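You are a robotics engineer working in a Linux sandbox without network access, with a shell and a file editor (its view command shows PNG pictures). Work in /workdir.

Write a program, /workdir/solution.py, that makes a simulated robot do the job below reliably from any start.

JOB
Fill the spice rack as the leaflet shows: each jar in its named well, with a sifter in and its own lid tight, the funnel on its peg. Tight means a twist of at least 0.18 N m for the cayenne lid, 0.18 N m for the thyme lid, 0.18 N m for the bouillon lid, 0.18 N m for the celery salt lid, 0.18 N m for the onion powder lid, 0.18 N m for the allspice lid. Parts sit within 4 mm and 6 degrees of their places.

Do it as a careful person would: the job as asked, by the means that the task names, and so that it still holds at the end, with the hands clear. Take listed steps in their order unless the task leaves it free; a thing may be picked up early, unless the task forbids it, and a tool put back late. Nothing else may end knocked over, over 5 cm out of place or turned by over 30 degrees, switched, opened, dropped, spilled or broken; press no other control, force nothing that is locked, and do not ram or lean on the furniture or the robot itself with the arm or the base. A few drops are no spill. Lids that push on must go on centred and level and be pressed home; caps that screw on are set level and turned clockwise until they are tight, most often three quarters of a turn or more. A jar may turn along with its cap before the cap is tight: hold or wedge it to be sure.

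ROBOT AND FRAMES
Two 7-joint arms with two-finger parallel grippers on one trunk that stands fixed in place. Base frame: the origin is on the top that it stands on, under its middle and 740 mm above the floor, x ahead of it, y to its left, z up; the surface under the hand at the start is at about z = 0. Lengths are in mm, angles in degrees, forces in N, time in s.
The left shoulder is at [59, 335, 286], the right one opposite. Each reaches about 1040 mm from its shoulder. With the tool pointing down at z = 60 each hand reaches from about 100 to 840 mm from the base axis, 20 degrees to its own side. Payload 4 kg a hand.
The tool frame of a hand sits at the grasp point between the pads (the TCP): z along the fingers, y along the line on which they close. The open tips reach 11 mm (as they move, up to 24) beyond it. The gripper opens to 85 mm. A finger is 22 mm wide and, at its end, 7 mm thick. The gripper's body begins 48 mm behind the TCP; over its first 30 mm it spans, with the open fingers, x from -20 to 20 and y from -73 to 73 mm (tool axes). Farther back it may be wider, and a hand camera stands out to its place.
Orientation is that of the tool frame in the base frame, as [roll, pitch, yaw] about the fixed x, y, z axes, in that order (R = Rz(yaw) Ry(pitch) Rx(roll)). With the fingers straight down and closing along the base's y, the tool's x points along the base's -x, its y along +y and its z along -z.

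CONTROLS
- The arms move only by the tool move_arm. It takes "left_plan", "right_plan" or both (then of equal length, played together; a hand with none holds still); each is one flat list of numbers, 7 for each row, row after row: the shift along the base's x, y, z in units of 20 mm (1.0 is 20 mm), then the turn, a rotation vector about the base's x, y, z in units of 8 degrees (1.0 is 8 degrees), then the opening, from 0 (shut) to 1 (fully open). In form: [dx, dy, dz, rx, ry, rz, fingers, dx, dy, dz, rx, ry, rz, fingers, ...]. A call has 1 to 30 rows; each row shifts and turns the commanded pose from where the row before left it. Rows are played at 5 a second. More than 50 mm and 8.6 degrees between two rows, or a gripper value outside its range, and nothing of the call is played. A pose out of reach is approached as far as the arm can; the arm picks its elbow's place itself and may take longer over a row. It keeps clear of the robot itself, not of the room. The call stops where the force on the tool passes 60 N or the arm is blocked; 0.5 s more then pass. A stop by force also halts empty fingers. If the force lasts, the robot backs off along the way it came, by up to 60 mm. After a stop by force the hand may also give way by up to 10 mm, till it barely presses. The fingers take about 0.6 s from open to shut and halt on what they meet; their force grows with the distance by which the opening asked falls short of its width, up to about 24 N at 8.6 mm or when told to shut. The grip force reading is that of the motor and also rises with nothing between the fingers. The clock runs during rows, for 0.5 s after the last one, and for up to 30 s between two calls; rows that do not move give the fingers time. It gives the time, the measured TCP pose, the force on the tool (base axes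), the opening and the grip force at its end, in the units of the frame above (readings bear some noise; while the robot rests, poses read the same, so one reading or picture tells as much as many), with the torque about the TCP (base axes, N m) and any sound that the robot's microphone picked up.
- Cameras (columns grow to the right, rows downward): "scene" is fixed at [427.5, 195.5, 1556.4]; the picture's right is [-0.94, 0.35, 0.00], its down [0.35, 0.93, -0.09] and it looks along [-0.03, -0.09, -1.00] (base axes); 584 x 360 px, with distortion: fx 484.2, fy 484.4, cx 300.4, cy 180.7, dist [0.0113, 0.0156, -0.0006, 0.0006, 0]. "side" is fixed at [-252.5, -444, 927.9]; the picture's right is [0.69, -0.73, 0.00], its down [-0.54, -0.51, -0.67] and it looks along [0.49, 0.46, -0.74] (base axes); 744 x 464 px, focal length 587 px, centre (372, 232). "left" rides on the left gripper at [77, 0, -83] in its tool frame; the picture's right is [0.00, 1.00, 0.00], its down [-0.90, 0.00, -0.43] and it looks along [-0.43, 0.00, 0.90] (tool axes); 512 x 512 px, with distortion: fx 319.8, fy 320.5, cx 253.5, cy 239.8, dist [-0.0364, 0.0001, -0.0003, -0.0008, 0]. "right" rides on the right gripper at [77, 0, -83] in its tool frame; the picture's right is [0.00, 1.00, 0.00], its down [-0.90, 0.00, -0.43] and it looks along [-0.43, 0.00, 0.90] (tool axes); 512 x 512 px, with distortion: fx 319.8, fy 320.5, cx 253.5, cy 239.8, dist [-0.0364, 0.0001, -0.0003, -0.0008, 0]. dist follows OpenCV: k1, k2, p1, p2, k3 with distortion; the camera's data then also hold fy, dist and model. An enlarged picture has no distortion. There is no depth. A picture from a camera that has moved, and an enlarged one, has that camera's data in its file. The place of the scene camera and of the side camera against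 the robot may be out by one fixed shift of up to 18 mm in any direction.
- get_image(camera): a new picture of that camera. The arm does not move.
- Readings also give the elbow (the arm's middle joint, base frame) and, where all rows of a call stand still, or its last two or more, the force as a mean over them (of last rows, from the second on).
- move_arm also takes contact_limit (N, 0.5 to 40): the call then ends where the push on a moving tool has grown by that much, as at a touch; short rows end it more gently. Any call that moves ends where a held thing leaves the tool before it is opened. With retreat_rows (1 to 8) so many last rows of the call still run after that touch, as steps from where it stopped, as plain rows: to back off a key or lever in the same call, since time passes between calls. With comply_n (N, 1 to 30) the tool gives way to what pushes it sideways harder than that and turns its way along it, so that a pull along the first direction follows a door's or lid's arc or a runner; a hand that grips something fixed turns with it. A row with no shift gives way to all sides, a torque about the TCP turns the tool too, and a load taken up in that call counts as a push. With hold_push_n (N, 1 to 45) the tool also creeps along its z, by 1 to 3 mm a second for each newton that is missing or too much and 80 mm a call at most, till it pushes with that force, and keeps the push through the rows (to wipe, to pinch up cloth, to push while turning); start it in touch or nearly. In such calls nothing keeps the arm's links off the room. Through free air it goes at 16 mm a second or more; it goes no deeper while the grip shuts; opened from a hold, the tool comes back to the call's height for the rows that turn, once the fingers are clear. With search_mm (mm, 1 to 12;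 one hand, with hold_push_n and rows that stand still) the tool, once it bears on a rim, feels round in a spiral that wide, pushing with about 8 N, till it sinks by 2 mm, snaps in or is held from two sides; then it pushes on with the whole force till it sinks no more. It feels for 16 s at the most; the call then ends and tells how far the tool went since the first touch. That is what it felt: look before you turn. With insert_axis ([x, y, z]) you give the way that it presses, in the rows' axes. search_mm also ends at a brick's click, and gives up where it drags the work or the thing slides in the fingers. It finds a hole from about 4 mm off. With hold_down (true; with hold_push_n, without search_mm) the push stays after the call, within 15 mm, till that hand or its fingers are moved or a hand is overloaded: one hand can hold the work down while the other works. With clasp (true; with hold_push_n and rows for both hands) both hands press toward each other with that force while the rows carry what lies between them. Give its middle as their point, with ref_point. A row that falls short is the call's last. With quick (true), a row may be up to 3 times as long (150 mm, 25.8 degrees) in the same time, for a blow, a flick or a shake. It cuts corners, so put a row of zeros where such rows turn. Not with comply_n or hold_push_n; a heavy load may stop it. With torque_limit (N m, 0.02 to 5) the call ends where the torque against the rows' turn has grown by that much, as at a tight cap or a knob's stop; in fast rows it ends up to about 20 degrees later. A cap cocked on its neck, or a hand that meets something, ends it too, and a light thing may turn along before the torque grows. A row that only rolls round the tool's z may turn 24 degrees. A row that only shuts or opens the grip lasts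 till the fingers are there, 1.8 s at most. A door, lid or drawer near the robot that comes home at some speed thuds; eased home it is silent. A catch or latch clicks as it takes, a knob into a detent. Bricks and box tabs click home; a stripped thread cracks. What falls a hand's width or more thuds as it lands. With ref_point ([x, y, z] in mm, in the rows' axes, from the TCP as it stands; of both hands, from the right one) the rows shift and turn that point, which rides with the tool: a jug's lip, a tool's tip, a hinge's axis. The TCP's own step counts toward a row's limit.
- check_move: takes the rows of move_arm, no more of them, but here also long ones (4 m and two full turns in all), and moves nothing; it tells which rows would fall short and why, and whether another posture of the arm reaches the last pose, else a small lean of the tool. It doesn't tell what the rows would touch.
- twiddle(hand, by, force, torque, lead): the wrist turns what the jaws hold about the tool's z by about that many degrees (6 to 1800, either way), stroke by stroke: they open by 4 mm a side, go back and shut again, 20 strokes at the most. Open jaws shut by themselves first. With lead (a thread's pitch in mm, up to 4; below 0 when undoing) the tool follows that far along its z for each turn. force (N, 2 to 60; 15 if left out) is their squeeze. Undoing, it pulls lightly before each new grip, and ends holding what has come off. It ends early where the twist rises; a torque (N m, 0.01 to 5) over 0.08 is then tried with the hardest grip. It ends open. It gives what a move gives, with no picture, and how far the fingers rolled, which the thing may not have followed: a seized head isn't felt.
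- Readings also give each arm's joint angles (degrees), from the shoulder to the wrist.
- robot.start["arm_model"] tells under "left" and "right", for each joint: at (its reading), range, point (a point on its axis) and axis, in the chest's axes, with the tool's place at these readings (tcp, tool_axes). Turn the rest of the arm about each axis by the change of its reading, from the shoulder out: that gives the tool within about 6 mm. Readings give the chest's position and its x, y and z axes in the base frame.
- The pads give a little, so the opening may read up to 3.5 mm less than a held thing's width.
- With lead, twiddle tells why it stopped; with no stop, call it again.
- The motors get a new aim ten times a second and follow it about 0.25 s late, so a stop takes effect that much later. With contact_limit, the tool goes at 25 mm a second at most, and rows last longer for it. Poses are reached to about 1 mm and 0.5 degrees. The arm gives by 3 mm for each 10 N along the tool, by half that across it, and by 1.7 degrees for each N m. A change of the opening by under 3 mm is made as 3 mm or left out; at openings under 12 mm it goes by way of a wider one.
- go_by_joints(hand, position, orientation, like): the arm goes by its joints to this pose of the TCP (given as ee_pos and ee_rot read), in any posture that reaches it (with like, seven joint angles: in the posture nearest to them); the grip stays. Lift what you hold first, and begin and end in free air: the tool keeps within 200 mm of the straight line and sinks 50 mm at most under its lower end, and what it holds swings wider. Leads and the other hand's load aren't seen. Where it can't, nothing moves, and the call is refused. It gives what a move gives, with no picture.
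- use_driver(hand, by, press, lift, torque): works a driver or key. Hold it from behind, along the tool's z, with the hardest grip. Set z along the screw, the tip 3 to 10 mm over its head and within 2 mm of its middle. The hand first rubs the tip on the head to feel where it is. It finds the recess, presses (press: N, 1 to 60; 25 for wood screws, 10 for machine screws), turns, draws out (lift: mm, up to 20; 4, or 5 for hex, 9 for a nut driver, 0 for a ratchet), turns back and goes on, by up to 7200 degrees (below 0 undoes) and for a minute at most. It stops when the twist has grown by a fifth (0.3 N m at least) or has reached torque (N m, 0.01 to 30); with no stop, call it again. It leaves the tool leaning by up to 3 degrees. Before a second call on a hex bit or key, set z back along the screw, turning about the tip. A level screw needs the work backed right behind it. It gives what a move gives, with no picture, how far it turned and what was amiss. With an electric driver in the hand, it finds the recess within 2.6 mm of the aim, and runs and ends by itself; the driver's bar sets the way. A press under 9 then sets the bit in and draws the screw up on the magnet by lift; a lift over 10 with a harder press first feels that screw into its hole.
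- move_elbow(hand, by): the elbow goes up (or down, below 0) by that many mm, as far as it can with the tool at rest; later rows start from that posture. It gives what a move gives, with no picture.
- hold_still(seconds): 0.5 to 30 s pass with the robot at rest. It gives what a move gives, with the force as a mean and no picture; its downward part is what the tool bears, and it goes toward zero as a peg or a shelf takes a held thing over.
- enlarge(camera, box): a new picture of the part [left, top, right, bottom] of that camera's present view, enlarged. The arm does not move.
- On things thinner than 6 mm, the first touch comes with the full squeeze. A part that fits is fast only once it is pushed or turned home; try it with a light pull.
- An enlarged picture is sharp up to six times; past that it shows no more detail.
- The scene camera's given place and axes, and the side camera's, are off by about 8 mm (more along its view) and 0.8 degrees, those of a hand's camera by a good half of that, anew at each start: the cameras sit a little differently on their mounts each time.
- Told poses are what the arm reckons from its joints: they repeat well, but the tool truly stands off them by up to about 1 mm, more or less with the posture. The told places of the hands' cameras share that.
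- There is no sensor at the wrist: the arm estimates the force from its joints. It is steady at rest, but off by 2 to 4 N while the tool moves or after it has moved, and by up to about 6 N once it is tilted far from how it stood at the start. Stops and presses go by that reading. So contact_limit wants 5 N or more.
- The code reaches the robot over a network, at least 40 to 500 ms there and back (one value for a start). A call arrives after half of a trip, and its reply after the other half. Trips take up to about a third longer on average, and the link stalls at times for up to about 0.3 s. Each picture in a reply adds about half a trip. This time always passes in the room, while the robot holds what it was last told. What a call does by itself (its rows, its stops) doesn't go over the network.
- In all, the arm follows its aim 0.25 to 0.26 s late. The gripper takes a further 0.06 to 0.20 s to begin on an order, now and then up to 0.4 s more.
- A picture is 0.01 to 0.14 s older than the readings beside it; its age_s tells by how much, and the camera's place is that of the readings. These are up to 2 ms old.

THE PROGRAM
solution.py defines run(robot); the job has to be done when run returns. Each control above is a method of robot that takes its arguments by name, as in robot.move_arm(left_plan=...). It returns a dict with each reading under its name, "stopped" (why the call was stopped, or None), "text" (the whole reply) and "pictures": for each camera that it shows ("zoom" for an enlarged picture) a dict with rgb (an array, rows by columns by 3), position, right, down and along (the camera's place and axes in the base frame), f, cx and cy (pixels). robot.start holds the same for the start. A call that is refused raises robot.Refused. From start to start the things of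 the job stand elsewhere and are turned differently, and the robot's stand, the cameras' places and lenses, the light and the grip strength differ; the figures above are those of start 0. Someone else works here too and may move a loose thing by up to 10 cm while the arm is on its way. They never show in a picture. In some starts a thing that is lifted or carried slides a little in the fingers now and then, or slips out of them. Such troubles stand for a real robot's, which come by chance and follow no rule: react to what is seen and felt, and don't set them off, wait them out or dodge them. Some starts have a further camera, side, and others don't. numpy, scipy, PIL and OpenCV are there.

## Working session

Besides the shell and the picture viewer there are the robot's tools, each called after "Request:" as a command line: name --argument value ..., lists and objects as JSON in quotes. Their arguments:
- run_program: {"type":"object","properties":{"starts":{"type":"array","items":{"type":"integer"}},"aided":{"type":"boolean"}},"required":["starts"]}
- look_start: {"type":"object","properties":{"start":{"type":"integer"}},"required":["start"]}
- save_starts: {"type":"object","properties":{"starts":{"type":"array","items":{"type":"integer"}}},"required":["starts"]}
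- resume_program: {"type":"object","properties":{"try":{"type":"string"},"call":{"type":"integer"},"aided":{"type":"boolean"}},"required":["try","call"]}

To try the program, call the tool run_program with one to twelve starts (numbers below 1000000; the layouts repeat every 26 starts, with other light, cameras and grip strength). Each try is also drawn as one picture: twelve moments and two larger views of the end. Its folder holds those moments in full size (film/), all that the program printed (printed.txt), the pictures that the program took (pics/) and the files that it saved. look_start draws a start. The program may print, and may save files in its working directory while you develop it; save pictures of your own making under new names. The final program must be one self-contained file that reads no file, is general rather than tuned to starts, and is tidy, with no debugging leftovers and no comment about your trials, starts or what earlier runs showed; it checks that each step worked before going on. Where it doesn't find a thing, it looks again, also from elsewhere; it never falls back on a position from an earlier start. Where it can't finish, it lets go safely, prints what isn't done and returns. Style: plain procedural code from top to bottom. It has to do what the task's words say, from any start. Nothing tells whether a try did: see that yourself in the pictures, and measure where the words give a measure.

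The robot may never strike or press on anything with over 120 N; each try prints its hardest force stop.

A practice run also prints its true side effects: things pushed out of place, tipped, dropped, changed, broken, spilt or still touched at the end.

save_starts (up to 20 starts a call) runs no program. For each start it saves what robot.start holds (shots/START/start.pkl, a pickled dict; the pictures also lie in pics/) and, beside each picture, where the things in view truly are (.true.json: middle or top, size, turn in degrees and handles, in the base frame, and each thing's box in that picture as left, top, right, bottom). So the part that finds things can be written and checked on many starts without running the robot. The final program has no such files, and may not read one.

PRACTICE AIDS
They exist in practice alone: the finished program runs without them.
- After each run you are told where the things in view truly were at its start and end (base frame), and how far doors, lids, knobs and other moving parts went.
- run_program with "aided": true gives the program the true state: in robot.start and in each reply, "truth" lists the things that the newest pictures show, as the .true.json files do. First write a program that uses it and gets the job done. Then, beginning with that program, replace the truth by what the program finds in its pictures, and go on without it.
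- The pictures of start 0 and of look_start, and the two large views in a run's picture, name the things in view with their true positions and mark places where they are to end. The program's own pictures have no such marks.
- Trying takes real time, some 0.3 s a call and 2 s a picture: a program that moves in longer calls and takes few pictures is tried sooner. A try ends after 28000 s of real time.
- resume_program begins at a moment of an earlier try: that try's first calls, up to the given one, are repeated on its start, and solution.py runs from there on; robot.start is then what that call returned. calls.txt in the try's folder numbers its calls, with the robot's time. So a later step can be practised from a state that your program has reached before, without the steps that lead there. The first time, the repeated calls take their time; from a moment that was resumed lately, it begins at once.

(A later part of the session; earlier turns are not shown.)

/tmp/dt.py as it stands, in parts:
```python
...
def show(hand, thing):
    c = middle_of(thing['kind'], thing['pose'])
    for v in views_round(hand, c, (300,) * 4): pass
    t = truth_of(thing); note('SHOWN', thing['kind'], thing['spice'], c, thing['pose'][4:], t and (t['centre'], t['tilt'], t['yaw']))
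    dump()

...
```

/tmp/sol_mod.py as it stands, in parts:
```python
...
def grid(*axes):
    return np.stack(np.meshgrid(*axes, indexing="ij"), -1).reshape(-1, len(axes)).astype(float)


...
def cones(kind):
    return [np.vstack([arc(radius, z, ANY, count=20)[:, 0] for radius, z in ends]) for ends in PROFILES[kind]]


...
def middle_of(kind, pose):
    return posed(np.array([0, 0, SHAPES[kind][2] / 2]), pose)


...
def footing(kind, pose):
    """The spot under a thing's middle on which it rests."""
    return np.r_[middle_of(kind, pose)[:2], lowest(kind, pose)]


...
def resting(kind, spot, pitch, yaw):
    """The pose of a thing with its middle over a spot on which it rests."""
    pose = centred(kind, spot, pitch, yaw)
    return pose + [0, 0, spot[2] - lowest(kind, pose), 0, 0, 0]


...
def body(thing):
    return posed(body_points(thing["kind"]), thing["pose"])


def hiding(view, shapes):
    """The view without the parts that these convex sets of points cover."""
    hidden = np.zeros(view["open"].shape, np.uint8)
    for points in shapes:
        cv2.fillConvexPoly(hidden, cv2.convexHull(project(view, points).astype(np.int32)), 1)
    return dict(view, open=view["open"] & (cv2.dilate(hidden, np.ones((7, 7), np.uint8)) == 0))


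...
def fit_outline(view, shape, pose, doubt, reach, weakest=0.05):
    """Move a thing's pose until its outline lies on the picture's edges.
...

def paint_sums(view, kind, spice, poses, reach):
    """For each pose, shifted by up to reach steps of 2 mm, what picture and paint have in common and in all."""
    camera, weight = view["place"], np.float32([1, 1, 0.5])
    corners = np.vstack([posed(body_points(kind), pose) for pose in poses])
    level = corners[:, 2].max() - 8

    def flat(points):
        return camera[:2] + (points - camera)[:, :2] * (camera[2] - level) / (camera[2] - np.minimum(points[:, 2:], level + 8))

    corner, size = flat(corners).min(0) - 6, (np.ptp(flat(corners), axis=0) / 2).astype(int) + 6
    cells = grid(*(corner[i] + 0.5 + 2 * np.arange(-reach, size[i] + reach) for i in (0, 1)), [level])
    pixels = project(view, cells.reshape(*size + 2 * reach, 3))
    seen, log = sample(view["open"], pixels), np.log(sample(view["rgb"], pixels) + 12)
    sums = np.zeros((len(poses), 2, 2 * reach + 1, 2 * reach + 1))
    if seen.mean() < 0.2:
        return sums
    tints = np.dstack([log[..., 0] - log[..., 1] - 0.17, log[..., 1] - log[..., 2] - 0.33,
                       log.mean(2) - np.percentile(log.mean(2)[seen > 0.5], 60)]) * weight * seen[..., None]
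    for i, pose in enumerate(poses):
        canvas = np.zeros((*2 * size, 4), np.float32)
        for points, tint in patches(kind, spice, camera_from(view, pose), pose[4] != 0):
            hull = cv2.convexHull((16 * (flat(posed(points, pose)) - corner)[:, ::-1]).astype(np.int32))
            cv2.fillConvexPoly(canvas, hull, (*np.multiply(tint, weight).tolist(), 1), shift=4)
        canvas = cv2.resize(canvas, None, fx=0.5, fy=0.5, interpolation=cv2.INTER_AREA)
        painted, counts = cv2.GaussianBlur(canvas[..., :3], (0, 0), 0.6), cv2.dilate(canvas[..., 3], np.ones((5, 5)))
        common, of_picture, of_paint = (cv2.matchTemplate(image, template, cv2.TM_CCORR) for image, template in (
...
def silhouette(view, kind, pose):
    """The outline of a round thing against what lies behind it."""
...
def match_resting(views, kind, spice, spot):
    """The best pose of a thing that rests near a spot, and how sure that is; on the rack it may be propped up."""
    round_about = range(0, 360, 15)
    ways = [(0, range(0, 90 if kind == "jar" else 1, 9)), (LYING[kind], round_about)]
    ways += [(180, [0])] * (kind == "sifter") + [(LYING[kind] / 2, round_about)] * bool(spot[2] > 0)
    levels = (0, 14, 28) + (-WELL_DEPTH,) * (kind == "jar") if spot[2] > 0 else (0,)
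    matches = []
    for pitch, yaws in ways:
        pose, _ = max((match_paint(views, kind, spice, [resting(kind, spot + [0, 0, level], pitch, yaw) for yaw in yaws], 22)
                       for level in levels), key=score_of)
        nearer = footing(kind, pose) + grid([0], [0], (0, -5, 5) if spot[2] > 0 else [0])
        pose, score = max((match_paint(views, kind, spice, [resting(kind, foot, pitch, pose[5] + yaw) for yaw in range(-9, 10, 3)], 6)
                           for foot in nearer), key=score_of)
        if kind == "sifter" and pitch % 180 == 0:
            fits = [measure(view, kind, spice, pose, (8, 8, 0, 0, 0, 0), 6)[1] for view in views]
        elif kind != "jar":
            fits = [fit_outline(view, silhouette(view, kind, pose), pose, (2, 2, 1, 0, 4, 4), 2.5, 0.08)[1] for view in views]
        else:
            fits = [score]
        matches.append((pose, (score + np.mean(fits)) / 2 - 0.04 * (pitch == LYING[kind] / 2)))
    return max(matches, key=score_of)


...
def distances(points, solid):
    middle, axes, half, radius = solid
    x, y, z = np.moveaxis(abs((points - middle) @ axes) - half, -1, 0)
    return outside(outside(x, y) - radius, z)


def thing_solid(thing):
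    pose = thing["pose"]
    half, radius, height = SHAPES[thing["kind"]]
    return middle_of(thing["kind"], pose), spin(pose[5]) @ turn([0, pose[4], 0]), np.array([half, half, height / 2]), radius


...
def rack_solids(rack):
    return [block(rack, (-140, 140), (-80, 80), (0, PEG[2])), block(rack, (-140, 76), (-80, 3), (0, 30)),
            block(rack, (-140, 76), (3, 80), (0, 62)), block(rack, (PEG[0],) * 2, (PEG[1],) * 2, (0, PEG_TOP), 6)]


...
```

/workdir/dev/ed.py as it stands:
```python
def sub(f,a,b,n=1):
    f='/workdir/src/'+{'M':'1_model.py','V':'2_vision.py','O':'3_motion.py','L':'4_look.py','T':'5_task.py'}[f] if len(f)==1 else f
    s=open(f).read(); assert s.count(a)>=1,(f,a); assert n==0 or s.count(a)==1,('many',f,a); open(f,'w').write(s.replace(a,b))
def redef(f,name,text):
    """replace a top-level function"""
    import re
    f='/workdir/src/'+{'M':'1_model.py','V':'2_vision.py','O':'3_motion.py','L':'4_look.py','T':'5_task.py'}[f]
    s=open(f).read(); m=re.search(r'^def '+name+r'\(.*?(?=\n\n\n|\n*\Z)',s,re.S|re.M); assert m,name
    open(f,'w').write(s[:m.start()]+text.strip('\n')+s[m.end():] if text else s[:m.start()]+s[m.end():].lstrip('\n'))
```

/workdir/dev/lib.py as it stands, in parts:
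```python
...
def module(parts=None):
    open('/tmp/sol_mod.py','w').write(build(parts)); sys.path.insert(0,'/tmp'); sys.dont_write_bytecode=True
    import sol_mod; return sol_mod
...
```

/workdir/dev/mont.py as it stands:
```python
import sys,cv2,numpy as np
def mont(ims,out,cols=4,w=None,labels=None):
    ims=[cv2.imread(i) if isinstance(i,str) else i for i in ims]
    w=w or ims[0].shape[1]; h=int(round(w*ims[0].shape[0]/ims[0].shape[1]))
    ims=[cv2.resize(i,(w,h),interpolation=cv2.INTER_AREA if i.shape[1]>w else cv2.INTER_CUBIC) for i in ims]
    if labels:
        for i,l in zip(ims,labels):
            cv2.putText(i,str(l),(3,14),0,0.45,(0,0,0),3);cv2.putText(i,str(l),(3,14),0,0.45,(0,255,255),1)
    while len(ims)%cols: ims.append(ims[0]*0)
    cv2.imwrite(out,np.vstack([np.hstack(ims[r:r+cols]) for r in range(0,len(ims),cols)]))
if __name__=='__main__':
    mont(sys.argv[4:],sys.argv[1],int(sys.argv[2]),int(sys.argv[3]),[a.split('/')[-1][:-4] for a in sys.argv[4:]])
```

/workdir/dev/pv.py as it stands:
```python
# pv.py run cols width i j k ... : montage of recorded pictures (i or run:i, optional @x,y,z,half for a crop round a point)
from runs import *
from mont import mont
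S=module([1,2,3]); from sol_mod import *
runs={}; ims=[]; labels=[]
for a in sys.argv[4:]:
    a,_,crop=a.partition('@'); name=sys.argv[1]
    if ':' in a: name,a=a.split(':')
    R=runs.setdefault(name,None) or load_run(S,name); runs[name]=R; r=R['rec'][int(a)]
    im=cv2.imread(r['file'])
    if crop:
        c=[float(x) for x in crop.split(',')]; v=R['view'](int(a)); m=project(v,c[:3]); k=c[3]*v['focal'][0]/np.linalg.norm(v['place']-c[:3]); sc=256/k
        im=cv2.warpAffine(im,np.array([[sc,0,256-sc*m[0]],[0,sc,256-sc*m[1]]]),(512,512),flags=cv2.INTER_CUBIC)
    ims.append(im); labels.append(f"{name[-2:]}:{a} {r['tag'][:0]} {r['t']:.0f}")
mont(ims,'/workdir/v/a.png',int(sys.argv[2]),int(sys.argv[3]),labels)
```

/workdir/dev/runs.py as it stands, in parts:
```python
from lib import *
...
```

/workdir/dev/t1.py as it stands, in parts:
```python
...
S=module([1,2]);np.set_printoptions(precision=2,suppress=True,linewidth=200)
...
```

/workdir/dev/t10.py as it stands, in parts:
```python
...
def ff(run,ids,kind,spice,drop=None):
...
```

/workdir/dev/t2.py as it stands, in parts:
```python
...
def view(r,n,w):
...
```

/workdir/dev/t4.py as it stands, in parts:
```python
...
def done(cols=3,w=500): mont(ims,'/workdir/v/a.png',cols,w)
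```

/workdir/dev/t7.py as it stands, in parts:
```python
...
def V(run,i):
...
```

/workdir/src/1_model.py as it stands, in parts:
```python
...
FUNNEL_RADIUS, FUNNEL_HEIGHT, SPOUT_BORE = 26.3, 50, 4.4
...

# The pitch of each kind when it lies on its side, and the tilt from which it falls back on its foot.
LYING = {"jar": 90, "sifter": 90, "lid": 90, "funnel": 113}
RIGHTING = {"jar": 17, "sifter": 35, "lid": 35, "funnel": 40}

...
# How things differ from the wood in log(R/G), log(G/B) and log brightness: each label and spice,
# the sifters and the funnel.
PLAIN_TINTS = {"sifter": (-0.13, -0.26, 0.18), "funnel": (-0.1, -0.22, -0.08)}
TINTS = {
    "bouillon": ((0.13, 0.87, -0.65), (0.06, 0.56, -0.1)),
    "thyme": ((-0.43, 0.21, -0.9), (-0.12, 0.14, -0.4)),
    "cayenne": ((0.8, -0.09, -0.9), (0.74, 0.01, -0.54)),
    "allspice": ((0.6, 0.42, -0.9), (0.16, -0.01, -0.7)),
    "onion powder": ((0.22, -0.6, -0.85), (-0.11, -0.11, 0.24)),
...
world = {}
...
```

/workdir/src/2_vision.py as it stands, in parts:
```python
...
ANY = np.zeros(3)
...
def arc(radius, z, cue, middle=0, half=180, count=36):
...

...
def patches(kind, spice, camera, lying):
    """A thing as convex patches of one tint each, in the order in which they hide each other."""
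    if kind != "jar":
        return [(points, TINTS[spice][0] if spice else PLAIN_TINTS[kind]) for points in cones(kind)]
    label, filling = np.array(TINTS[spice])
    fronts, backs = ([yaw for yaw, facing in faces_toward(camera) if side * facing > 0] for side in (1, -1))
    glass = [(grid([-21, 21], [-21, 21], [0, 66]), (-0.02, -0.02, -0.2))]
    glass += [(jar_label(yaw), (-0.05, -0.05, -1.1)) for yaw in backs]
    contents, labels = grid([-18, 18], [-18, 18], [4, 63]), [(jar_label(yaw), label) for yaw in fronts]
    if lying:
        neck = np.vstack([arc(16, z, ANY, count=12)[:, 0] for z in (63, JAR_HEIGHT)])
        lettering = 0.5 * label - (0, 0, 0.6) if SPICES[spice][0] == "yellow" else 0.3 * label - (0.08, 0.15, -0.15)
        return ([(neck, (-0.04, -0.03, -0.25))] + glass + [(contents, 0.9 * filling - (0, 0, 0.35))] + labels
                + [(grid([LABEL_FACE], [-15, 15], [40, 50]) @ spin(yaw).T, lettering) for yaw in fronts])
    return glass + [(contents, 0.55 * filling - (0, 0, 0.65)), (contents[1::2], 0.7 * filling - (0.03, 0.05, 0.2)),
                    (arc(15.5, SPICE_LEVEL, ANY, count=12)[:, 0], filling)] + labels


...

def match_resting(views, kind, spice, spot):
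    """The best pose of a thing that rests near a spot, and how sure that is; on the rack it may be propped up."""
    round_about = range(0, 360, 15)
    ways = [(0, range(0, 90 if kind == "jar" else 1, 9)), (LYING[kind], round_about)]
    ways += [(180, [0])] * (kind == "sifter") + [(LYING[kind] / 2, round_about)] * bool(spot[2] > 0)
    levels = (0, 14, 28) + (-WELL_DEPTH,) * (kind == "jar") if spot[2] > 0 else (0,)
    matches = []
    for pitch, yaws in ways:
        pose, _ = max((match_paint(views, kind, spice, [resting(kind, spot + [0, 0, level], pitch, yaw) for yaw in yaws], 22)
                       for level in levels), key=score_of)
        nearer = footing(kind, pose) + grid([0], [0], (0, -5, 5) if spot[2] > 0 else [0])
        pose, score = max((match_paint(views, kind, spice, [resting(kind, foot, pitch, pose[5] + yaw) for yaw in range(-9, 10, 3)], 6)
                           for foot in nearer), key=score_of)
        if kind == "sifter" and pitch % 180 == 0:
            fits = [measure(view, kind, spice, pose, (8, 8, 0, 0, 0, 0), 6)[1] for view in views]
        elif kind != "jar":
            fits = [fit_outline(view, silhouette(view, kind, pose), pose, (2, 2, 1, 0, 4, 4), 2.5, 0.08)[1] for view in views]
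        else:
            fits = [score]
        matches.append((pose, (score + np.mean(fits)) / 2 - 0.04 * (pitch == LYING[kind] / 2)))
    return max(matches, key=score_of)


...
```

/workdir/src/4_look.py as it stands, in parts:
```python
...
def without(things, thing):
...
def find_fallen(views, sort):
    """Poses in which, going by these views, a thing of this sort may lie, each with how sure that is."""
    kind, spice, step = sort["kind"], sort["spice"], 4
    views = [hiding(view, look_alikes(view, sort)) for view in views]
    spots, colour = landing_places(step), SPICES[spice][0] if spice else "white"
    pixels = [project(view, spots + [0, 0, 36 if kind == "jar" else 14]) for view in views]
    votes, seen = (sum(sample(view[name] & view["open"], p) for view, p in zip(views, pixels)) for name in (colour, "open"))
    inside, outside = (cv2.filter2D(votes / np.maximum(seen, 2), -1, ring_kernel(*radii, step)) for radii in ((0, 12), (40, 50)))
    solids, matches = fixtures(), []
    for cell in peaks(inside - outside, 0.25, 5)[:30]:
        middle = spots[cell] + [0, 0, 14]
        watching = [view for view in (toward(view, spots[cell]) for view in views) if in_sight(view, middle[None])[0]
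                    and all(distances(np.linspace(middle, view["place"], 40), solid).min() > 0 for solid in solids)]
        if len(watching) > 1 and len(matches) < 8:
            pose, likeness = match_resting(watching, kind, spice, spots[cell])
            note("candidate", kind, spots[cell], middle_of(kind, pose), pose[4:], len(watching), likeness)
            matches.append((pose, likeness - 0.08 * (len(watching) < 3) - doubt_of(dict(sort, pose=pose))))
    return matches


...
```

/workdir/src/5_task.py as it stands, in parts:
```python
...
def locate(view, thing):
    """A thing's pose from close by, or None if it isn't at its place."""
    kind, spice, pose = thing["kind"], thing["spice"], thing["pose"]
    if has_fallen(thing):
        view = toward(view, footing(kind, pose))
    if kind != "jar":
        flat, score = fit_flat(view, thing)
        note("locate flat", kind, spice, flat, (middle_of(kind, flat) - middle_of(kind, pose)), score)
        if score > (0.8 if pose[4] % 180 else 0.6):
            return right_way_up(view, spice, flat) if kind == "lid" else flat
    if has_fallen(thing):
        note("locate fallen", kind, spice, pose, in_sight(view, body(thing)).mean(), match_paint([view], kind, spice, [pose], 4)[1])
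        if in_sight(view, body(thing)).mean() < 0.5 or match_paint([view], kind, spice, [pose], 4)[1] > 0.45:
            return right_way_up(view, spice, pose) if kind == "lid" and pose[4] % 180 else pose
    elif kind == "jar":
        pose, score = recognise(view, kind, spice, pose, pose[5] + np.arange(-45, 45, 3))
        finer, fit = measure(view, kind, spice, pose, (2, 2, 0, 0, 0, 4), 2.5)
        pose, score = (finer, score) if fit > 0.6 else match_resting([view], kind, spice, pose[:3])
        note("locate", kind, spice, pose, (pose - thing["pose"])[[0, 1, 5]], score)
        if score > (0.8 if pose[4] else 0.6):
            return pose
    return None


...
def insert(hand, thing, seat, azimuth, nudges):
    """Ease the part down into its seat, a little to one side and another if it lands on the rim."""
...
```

View /workdir/v/a.png

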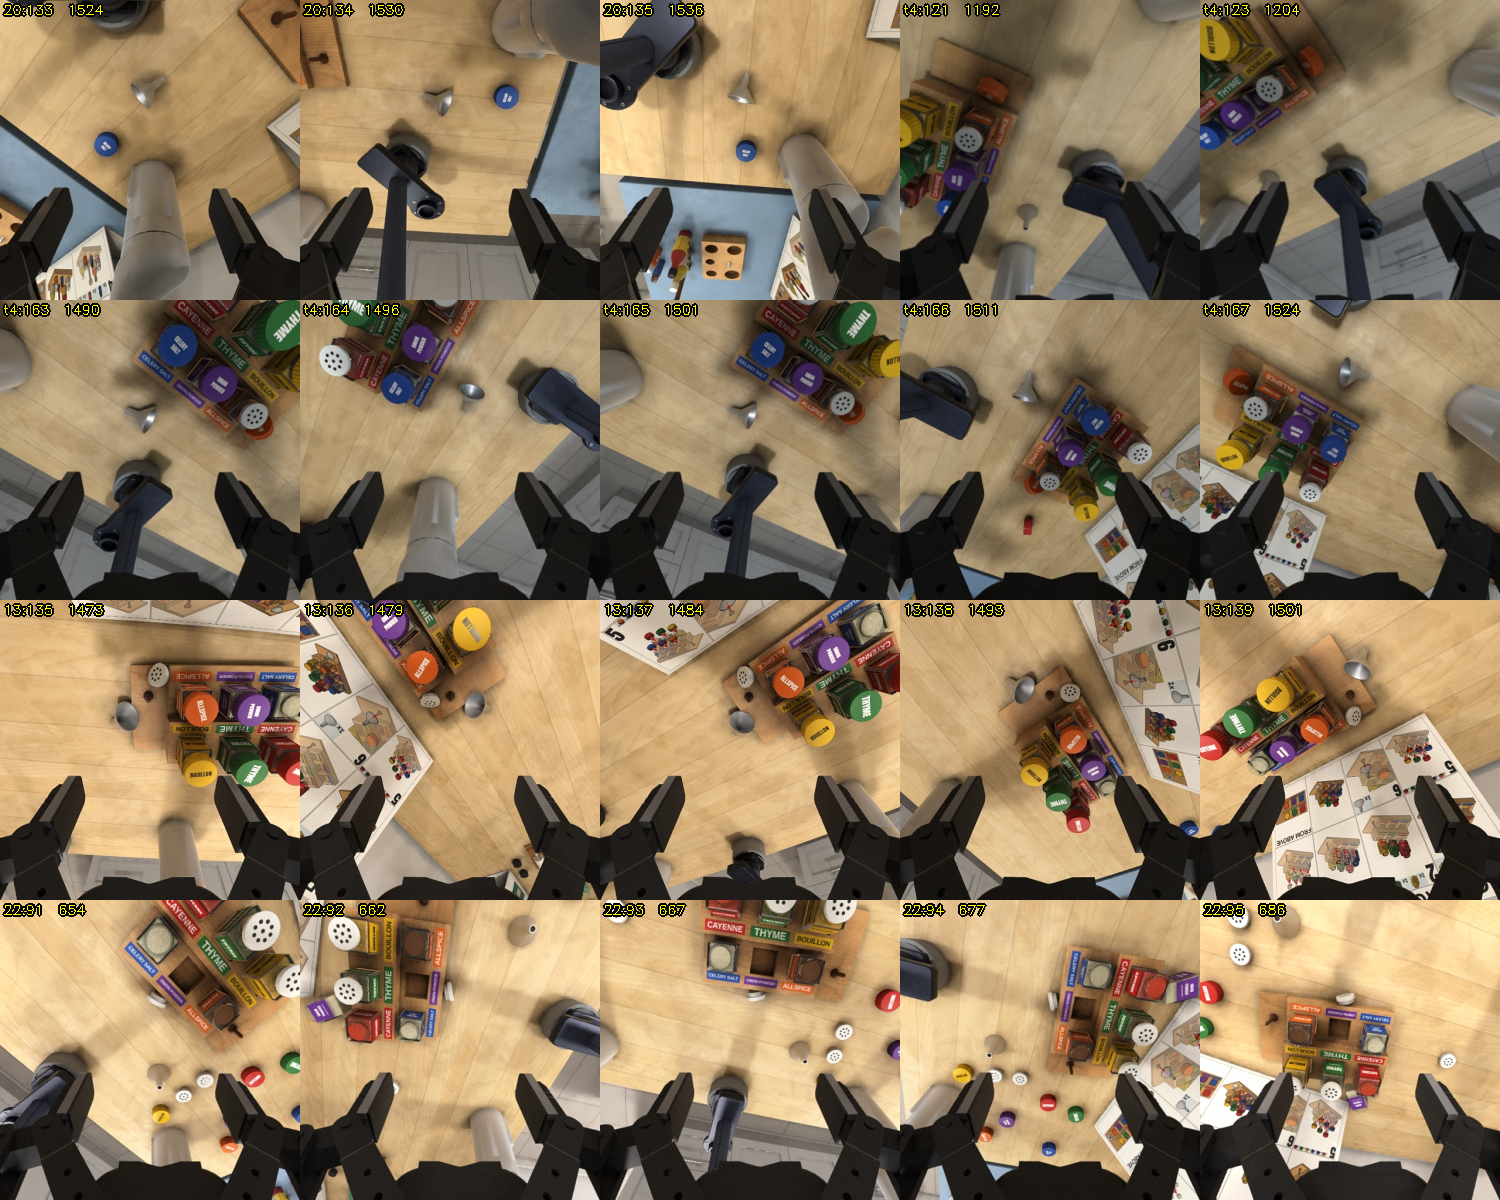

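```bash
cd /workdir/dev; python3 pv.py 025_start20 7 210 133@53,-133,15,45 134@53,-133,15,45 135@53,-133,15,45 136@53,-133,15,45 025_start4:163@117,88,15,45 025_start4:164@117,88,15,45 025_start4:166@117,88,15,45 025_start4:167@117,88,15,45 025_start13:135@365,-190,15,45 025_start13:136@365,-190,15,45 025_start13:137@365,-190,15,45 025_start13:138@365,-190,15,45 025_start13:139@365,-190,15,45 023_start11:82@152,15,15,45 023_start11:83@152,15,15,45 023_start11:84@152,15,15,45 023_start16:69@318,-197,15,45 023_start16:70@318,-197,15,45 023_start16:71@318,-197,15,45 023_start27:50@234,19,15,90 023_start27:51@234,19,15,90 025_start22:91@258,6,18,45 025_start22:92@258,6,18,45 025_start22:94@258,6,18,45 025_start22:95@258,6,18,45 025_start13:94@436,-249,20,45 025_start13:95@436,-249,20,45 025_start13:96@436,-249,20,45
```

```text
(no output)
```

View /workdir/v/a.png

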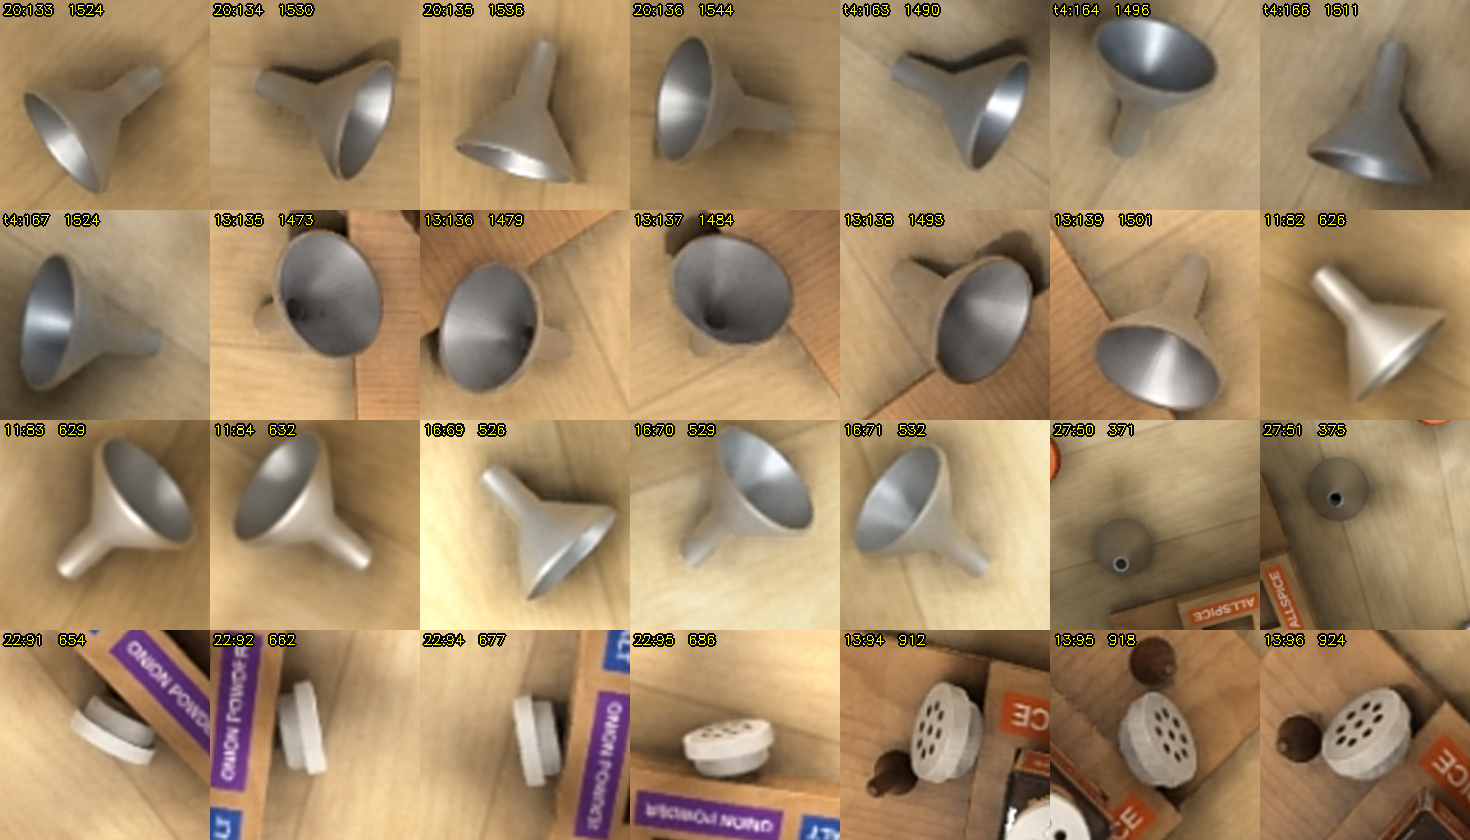

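```bash
cd /workdir/dev; cat > /tmp/e7.py <<'EOF'
import sys; sys.path.insert(0,'/workdir/dev')
from ed import *
sub('M','''# The pitch of each kind when it lies on its side, and the tilt from which it falls back on its foot.
LYING = {"jar": 90, "sifter": 90, "lid": 90, "funnel": 113}
''','''# The pitch of each kind when it lies on its side or is propped up, and the tilt from which it falls back on its foot.
LYING = {"jar": 90, "sifter": 90, "lid": 90, "funnel": 113}
PROPPED = {"jar": (30, 60), "sifter": (30, 60, 135), "lid": (30, 60), "funnel": (55, 140)}
''')
sub('M','''# the sifters and the funnel.
PLAIN_TINTS = {"sifter": (-0.13, -0.26, 0.18), "funnel": (-0.1, -0.22, -0.08)}''','''# the sifters, and the funnel's outside and inside.
PLAIN_TINTS = {"sifter": (-0.13, -0.26, 0.18), "funnel": (-0.07, -0.16, -0.1), "mouth": (-0.15, -0.33, -0.1)}''')
sub('V','''        return [(points, TINTS[spice][0] if spice else PLAIN_TINTS[kind]) for points in cones(kind)]
''','''        mouth = [(arc(FUNNEL_RADIUS - 1.5, 0, ANY, count=20)[:, 0], PLAIN_TINTS["mouth"])] * bool(kind == "funnel" and camera[2] < 0)
        return [(points, TINTS[spice][0] if spice else PLAIN_TINTS[kind]) for points in cones(kind)] + mouth
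''')
sub('V','''def match_resting(views, kind, spice, spot):
    """The best pose of a thing that rests near a spot, and how sure that is; on the rack it may be propped up."""
    round_about = range(0, 360, 15)
    ways = [(0, range(0, 90 if kind == "jar" else 1, 9)), (LYING[kind], round_about)]
    ways += [(180, [0])] * (kind == "sifter") + [(LYING[kind] / 2, round_about)] * bool(spot[2] > 0)
''','''def match_resting(views, kind, spice, spot, propped=False):
    """The best pose of a thing that rests near a spot, flat, on its side or perhaps propped up, and how sure that is."""
    ways = [(0, range(0, 90 if kind == "jar" else 1, 9))] + [(180, [0])] * (kind == "sifter")
    ways += [(pitch, range(0, 360, 15)) for pitch in (LYING[kind], *PROPPED[kind] * propped)]
''')
sub('V','0.04 * (pitch == LYING[kind] / 2)','0.04 * (pitch in PROPPED[kind])')
redef('L','toward','''
def toward(view, spot, apart_from=None):
    """The view without the things and the steps of the rack that may stand between the camera and a spot."""
    point = spot + [0, 0, 6]
    nearer = point + 0.01 * (view["place"] - point)
    shapes = [(thing_solid(thing), body(thing)) for thing in without(world["things"], apart_from) if not thing["hand"]]
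    shapes += [(step, step[0] + grid(*zip(-step[2], step[2])) @ step[1].T) for step in rack_solids(world["rack"])[:3]]
    return hiding(view, [points for solid, points in shapes if 0 < distances(nearer, solid) < distances(point, solid) - 0.1])
''')
sub('L','''            pose, likeness = match_resting(watching, kind, spice, spots[cell])
''','''            propped = any(distances(spots[cell], solid) < 30 for solid in solids)
            pose, likeness = match_resting(watching, kind, spice, spots[cell], propped)
''')
sub('T','view = toward(view, footing(kind, pose))','view = toward(view, footing(kind, pose), thing)')
EOF
python3 /tmp/e7.py; cat > /tmp/c.py <<'EOF'
import sys; sys.path.insert(0,'/workdir/dev')
from t10 import *
a,b='023_start11','023_start16'
for n in (3,4): ff('025_start20',range(133,133+n),'funnel',None)
for n in (3,5): ff('025_start4',range(163,163+n),'funnel',None); ff('025_start13',range(135,135+n),'funnel',None); ff('025_start22',range(91,91+n),'sifter',None)
ff(a,range(82,85),'funnel',None,(146,-22)); ff(b,range(69,72),'funnel',None,(312,-178)); ff('025_start13',range(94,97),'sifter',None)
ff('025_start4',range(83,88),'lid','allspice'); ff('025_start20',range(62,65),'sifter',None); ff('025_start18',range(53,56),'sifter',None); ff('025_start15',range(24,27),'jar','bouillon'); ff('025_start13',range(20,23),'jar','bouillon');ff('025_start15',range(143,146),'lid','allspice');ff('025_start28',range(106,109),'lid','celery salt')
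EOF
python3 /tmp/c.py | sed 's/  */ /g; s/\. / /g; s/\.\]/]/g; s/025_start/s/' | cut -c1-170
```

```text
s20 133 3 funnel None -> [ 17 -149 15] [113 198] 0.46 | [ 184 -599 15] [113 303] 0.38 | [ 201 -571 15] [113 327] 0.34 | 1.3s
s20 133 4 funnel None -> [ 53 -133 15] [113 33] 0.80 | [ 346 -232 15] [113 27] 0.51 | [ 353 -438 15] [113 312] 0.45 | 2.5s
s4 163 3 funnel None -> [-146 48 15] [113 195] 0.57 | [117 88 15] [113 111] 0.55 | [-146 232 15] [113 159] 0.49 | 3.5s
s13 135 3 funnel None -> [ 386 -209 23] [140 288] 0.68 | [ 458 -418 104] [113 276] 0.42 | [ 449 -381 152] [113 234] 0.36 | 5.8s
s22 91 3 sifter None -> [262 8 8] [ 0 -9] 0.55 | [ -81 -200 8] [180 0] 0.41 | [-78 99 8] [0 3] 0.40 | 3.1s
s4 163 5 funnel None -> [-146 48 15] [113 195] 0.57 | [117 88 15] [113 108] 0.56 | [-146 232 15] [113 159] 0.49 | 6.4s
s13 135 5 funnel None -> [ 364 -177 15] [113 129] 0.56 | [ 434 -420 114] [0 0] 0.42 | [ 440 -257 22] [113 225] 0.32 | 8.0s
s22 91 5 sifter None -> [262 6 18] [ 90 207] 0.76 | [ -81 -200 8] [180 0] 0.41 | [-78 99 8] [0 3] 0.40 | 5.2s
023_start11 82 3 funnel None -> [152 13 15] [113 258] 0.75 | [465 -5 117] [55 6] 0.52 | [ -95 -280 15] [113 219] 0.40 | 2.9s
023_start16 69 3 funnel None -> [ 318 -195 15] [113 117] 0.70 | [ -91 -235 15] [113 177] 0.53 | [ 89 -162 25] [0 3] 0.43 | 2.5s
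s13 94 3 sifter None -> [ 436 -251 14] [180 -9] 0.59 | [ 438 -442 97] [0 0] 0.43 | [ -66 -261 8] [180 0] 0.19 | 4.5s
s4 83 5 lid allspice -> [247 -87 41] [60 87] 0.88 | 3.1s
s20 62 3 sifter None -> [384 82 64] [ 0 -9] 0.86 | 3.7s
s18 53 3 sifter None -> [412 95 64] [ 0 -9] 0.89 | [360 193 97] [180 0] 0.60 | [351 258 97] [180 3] 0.47 | 5.2s
s15 24 3 jar bouillon -> [389 140 52] [ 90 105] 0.89 | 5.9s
s13 20 3 jar bouillon -> [ 348 -385 84] [ 90 285] 0.95 | 5.2s
s15 143 3 lid allspice -> [ 424 -131 22] [90 45] 0.73 | 0.5s
s28 106 3 lid celery salt -> [364 -62 18] [ 0 -6] 0.91 | 2.7s
```

```bash
cd /workdir/dev; cat > /tmp/d.py <<'EOF'
import sys; sys.path.insert(0,'/workdir/dev')
from t10 import *
import sol_mod
src=open('/tmp/sol_mod.py').read(); i=src.index('def match_resting'); j=src.index('\n\n\n',i)
exec(src[i:j].replace("        matches.append(","        if np.hypot(*(spot[:2]-NEAR[0]))<50: print('    ',spot,len(views),pitch,middle_of(kind,pose),pose[5],'paint %.2f'%score,np.array(fits))\n        matches.append("),S.__dict__)
S.NEAR=[0]
for near,a in (((53,-133),('025_start20',range(133,136),'funnel',None)),((117,88),('025_start4',range(163,168),'funnel',None)),((375,-200),('025_start13',range(135,140),'funnel',None)),((436,-250),('025_start13',range(94,97),'sifter',None))):
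    S.NEAR[0]=np.array(near); ff(*a)
EOF
python3 /tmp/d.py | sed 's/  */ /g; s/\. / /g; s/\.\]/]/g; s/025_start/s/' | cut -c1-170
```

```text
 [ 39.39 -143.39 0 ] 3 0 [ 41.39 -139.39 25 ] 3.0 paint 0.70 [0 0.17 0.17]
 [ 39.39 -143.39 0 ] 3 113 [ 17.39 -149.39 14.86] 198.0 paint 0.81 [0 0.2 0.14]
s20 133 3 funnel None -> [ 17 -149 15] [113 198] 0.46 | [ 184 -599 15] [113 303] 0.38 | [ 201 -571 15] [113 327] 0.34 | 1.7s
 [127.44 71.87 0 ] 5 0 [119.44 77.87 25 ] 0.0 paint 0.67 [0.19 0.17 0.07 0.2 0 ]
 [127.44 71.87 0 ] 5 113 [117.44 87.87 14.86] 108.0 paint 0.81 [0.28 0.19 0.3 0.56 0.22]
s4 163 5 funnel None -> [-146 48 15] [113 195] 0.57 | [117 88 15] [113 108] 0.56 | [-146 232 15] [113 159] 0.49 | 5.8s
 [ 383.56 -197.45 0 ] 5 0 [ 367.56 -189.45 25 ] -6.0 paint 0.66 [0.29 0 0.23 0.2 0.12]
 [ 383.56 -197.45 0 ] 5 113 [ 363.56 -177.45 14.86] 129.0 paint 0.83 [0.31 0.38 0.41 0.25 0.07]
 [ 383.56 -197.45 0 ] 5 55 [ 391.56 -185.45 35.62] 24.0 paint 0.66 [0.23 0.05 0.07 0.34 0.12]
 [ 383.56 -197.45 0 ] 5 140 [ 369.56 -183.45 22.71] 129.0 paint 0.84 [0.33 0.19 0.25 0.4 0.29]
s13 135 5 funnel None -> [ 364 -177 15] [113 129] 0.56 | [ 434 -420 114] [0 0] 0.42 | [ 440 -257 22] [113 225] 0.32 | 7.1s
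 [ 435.86 -249.46 12 ] 3 0 [ 435.86 -251.46 14.5 ] -9.0 paint 0.65 [0.4 0.3 0.57]
 [ 435.86 -249.46 12 ] 3 180 [ 435.86 -251.46 14.5 ] -9.0 paint 0.67 [0.36 0.58 0.58]
 [ 435.86 -249.46 12 ] 3 90 [ 435.86 -251.46 25.27] 111.0 paint 0.81 [0.38 0.31 0.22]
 [ 435.86 -249.46 12 ] 3 30 [ 435.86 -253.46 20.85] 126.0 paint 0.67 [0 0.21 0.27]
 [ 435.86 -249.46 12 ] 3 60 [ 435.86 -253.46 23.49] 114.0 paint 0.78 [0.53 0.34 0.3 ]
 [ 435.86 -249.46 12 ] 3 135 [ 433.86 -251.46 25.22] 309.0 paint 0.70 [0.37 0.35 0.29]
s13 94 3 sifter None -> [ 436 -251 14] [180 -9] 0.59 | [ 438 -442 97] [0 0] 0.43 | [ -66 -261 8] [180 0] 0.19 | 3.2s
```

```bash
cd /workdir/dev; cat > /tmp/d2.py <<'EOF'
import sys; sys.path.insert(0,'/workdir/dev')
from t10 import *
for run,ids,kind,mid,pitch,yaw in (('025_start4',range(163,168),'funnel',(117,88,0),113,108),('025_start20',range(133,137),'funnel',(53,-133,0),113,33),('025_start13',range(135,140),'funnel',(386,-209,0),140,288),('025_start13',range(94,97),'sifter',(436,-252,10),60,114)):
    for i in ids:
        v=V(run,i); p=resting(kind,np.array(mid,float),pitch,yaw); sh=silhouette(v,kind,p)
        r=[fit_outline(v,sh,p,(2,2,1,0,4,4),2.5,w) for w in (.08,.05,.035)]
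        show(v,sh,r[2][0],'%d '%i+' '.join('%.2f'%x[1] for x in r),size=250)
done(6,250)
EOF
python3 /tmp/d2.py
```

```text
(no output)
```

View /workdir/v/a.png

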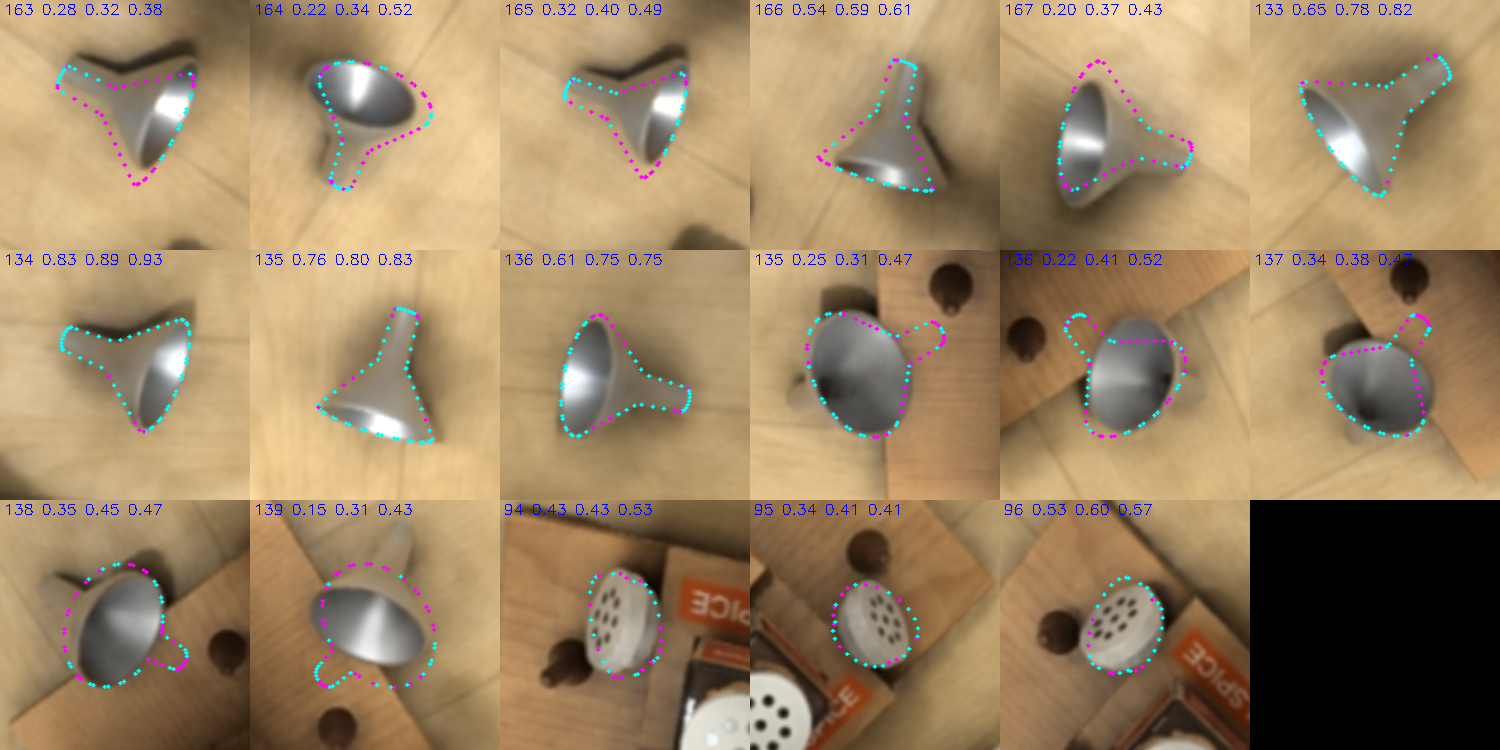

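```bash
cd /workdir/dev; cat > /tmp/d3.py <<'EOF'
import sys; sys.path.insert(0,'/workdir/dev')
from t10 import *
src=open('/tmp/sol_mod.py').read()
def fn(name):
    i=src.index('def '+name+'('); return src[i:src.index('\n\n\n',i)]
a,b='023_start11','023_start16'
CASES=[('025_start20',range(133,136),'funnel',None),('025_start4',range(163,168),'funnel',None),('025_start13',range(135,140),'funnel',None),(a,range(82,85),'funnel',None,(146,-22)),(b,range(69,72),'funnel',None,(312,-178)),
('025_start13',range(94,97),'sifter',None),('025_start22',range(91,96),'sifter',None),(a,range(24,27),'sifter',None,(176,-125)),(b,range(24,27),'sifter',None,(187,-73))]
for w,c,reach,weak in eval(sys.argv[1]):
    print('==',w,c,reach,weak)
    exec(fn('paint_sums').replace('[1, 1, 0.5]',f'[1, 1, {w}]').replace("log.mean(2) - np.percentile(log.mean(2)[seen > 0.5], 60)",f"np.maximum(log.mean(2) - np.percentile(log.mean(2)[seen > 0.5], 60),{c})"),S.__dict__)
    exec(fn('match_resting').replace('2.5, 0.08',f'{reach}, {weak}').replace('(2, 2, 1, 0, 4, 4)','(3,3,1,0,5,5)'),S.__dict__)
    for k in CASES: ff(*k)
EOF
python3 /tmp/d3.py "[(.5,-.25,3.5,.05),(.3,-.25,3.5,.05)]" > /tmp/a.txt & python3 /tmp/d3.py "[(.15,-9,3.5,.05),(.3,-.1,3.5,.05)]" > /tmp/b.txt; wait; cat /tmp/a.txt /tmp/b.txt | sed 's/  */ /g; s/\. / /g; s/\.\]/]/g; s/02._start/s/' | cut -d'|' -f1,2
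```

```text
== 0.5 -0.25 3.5 0.05
s20 133 3 funnel None -> [ 53 -133 15] [113 33] 0.89 | [ 184 -599 15] [113 303] 0.38 
s4 163 5 funnel None -> [121 90 15] [113 111] 0.92 | [-146 48 15] [113 192] 0.58 
s13 135 5 funnel None -> [ 370 -175 15] [113 117] 0.68 | [ 434 -420 114] [0 6] 0.53 
s11 82 3 funnel None -> [152 13 15] [113 258] 0.80 | [465 -5 117] [55 6] 0.55 
s16 69 3 funnel None -> [ 320 -195 15] [113 120] 0.90 | [ -91 -247 15] [113 201] 0.55 
s13 94 3 sifter None -> [ 436 -251 23] [60 87] 0.92 | [ 434 -436 107] [90 27] 0.57 
s22 91 5 sifter None -> [264 6 18] [ 90 207] 0.91 | [314 79 96] [180 -9] 0.67 
s11 24 3 sifter None -> [ 175 -124 18] [ 90 300] 0.90 | [ 501 -186 73] [60 -3] 0.64 
s16 24 3 sifter None -> [184 -75 18] [ 90 300] 0.81 | [-78 -60 8] [0 6] 0.46 
== 0.3 -0.25 3.5 0.05
s20 133 3 funnel None -> [ 53 -133 15] [113 33] 0.93 | [ 184 -599 15] [113 303] 0.39 
s4 163 5 funnel None -> [121 90 15] [113 111] 0.94 | [-144 46 15] [113 198] 0.59 
s13 135 5 funnel None -> [ 370 -175 15] [113 117] 0.69 | [ 434 -420 114] [ 0 -9] 0.56 
s11 82 3 funnel None -> [152 13 15] [113 258] 0.85 | [469 -3 112] [55 9] 0.60 
s16 69 3 funnel None -> [ 320 -195 15] [113 120] 0.92 | [ -91 -237 15] [113 180] 0.59 
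s13 94 3 sifter None -> [ 436 -251 23] [60 87] 0.94 | [ 432 -432 107] [90 27] 0.63 
s22 91 5 sifter None -> [264 6 18] [ 90 204] 0.96 | [316 79 96] [180 -9] 0.69 
s11 24 3 sifter None -> [ 175 -124 18] [ 90 300] 0.93 | [ 503 -190 71] [30 18] 0.60 
s16 24 3 sifter None -> [186 -73 18] [ 90 300] 0.95 | [-70 -62 18] [ 90 180] 0.54 
== 0.15 -9 3.5 0.05
s20 133 3 funnel None -> [ 53 -133 15] [113 33] 0.94 | [ 203 -571 15] [113 327] 0.39 
s4 163 5 funnel None -> [121 90 15] [113 108] 0.94 | [-144 48 15] [113 195] 0.61 
s13 135 5 funnel None -> [ 370 -175 15] [113 117] 0.69 | [ 434 -420 114] [ 0 -9] 0.55 
s11 82 3 funnel None -> [152 13 15] [113 258] 0.87 | [475 3 72] [113 132] 0.57 
s16 69 3 funnel None -> [ 320 -195 15] [113 120] 0.92 | [ -91 -237 15] [113 180] 0.60 
s13 94 3 sifter None -> [ 436 -251 23] [60 87] 0.94 | [ 432 -432 107] [90 27] 0.62 
s22 91 5 sifter None -> [264 6 18] [ 90 204] 0.96 | [316 79 96] [180 -9] 0.69 
s11 24 3 sifter None -> [ 175 -124 18] [ 90 300] 0.94 | [ 503 -188 71] [30 24] 0.63 
s16 24 3 sifter None -> [186 -73 18] [ 90 300] 0.96 | [-70 -70 18] [ 90 183] 0.55 
== 0.3 -0.1 3.5 0.05
s20 133 3 funnel None -> [ 53 -133 15] [113 33] 0.94 | [ 184 -599 15] [113 306] 0.39 
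s4 163 5 funnel None -> [121 90 15] [113 111] 0.95 | [-144 46 15] [113 198] 0.59 
s13 135 5 funnel None -> [ 370 -175 15] [113 117] 0.70 | [ 434 -420 114] [ 0 -9] 0.56 
s11 82 3 funnel None -> [152 13 15] [113 258] 0.86 | [477 1 72] [113 126] 0.55 
s16 69 3 funnel None -> [ 320 -195 15] [113 120] 0.92 | [ -91 -237 15] [113 180] 0.59 
s13 94 3 sifter None -> [ 436 -251 23] [60 87] 0.95 | [ 432 -432 107] [90 27] 0.64 
s22 91 5 sifter None -> [264 6 18] [ 90 204] 0.97 | [316 79 96] [180 -9] 0.69 
s11 24 3 sifter None -> [ 175 -124 18] [ 90 300] 0.94 | [ 503 -188 71] [30 24] 0.62 
s16 24 3 sifter None -> [186 -73 18] [ 90 300] 0.96 | [-70 -62 18] [ 90 180] 0.54 
```

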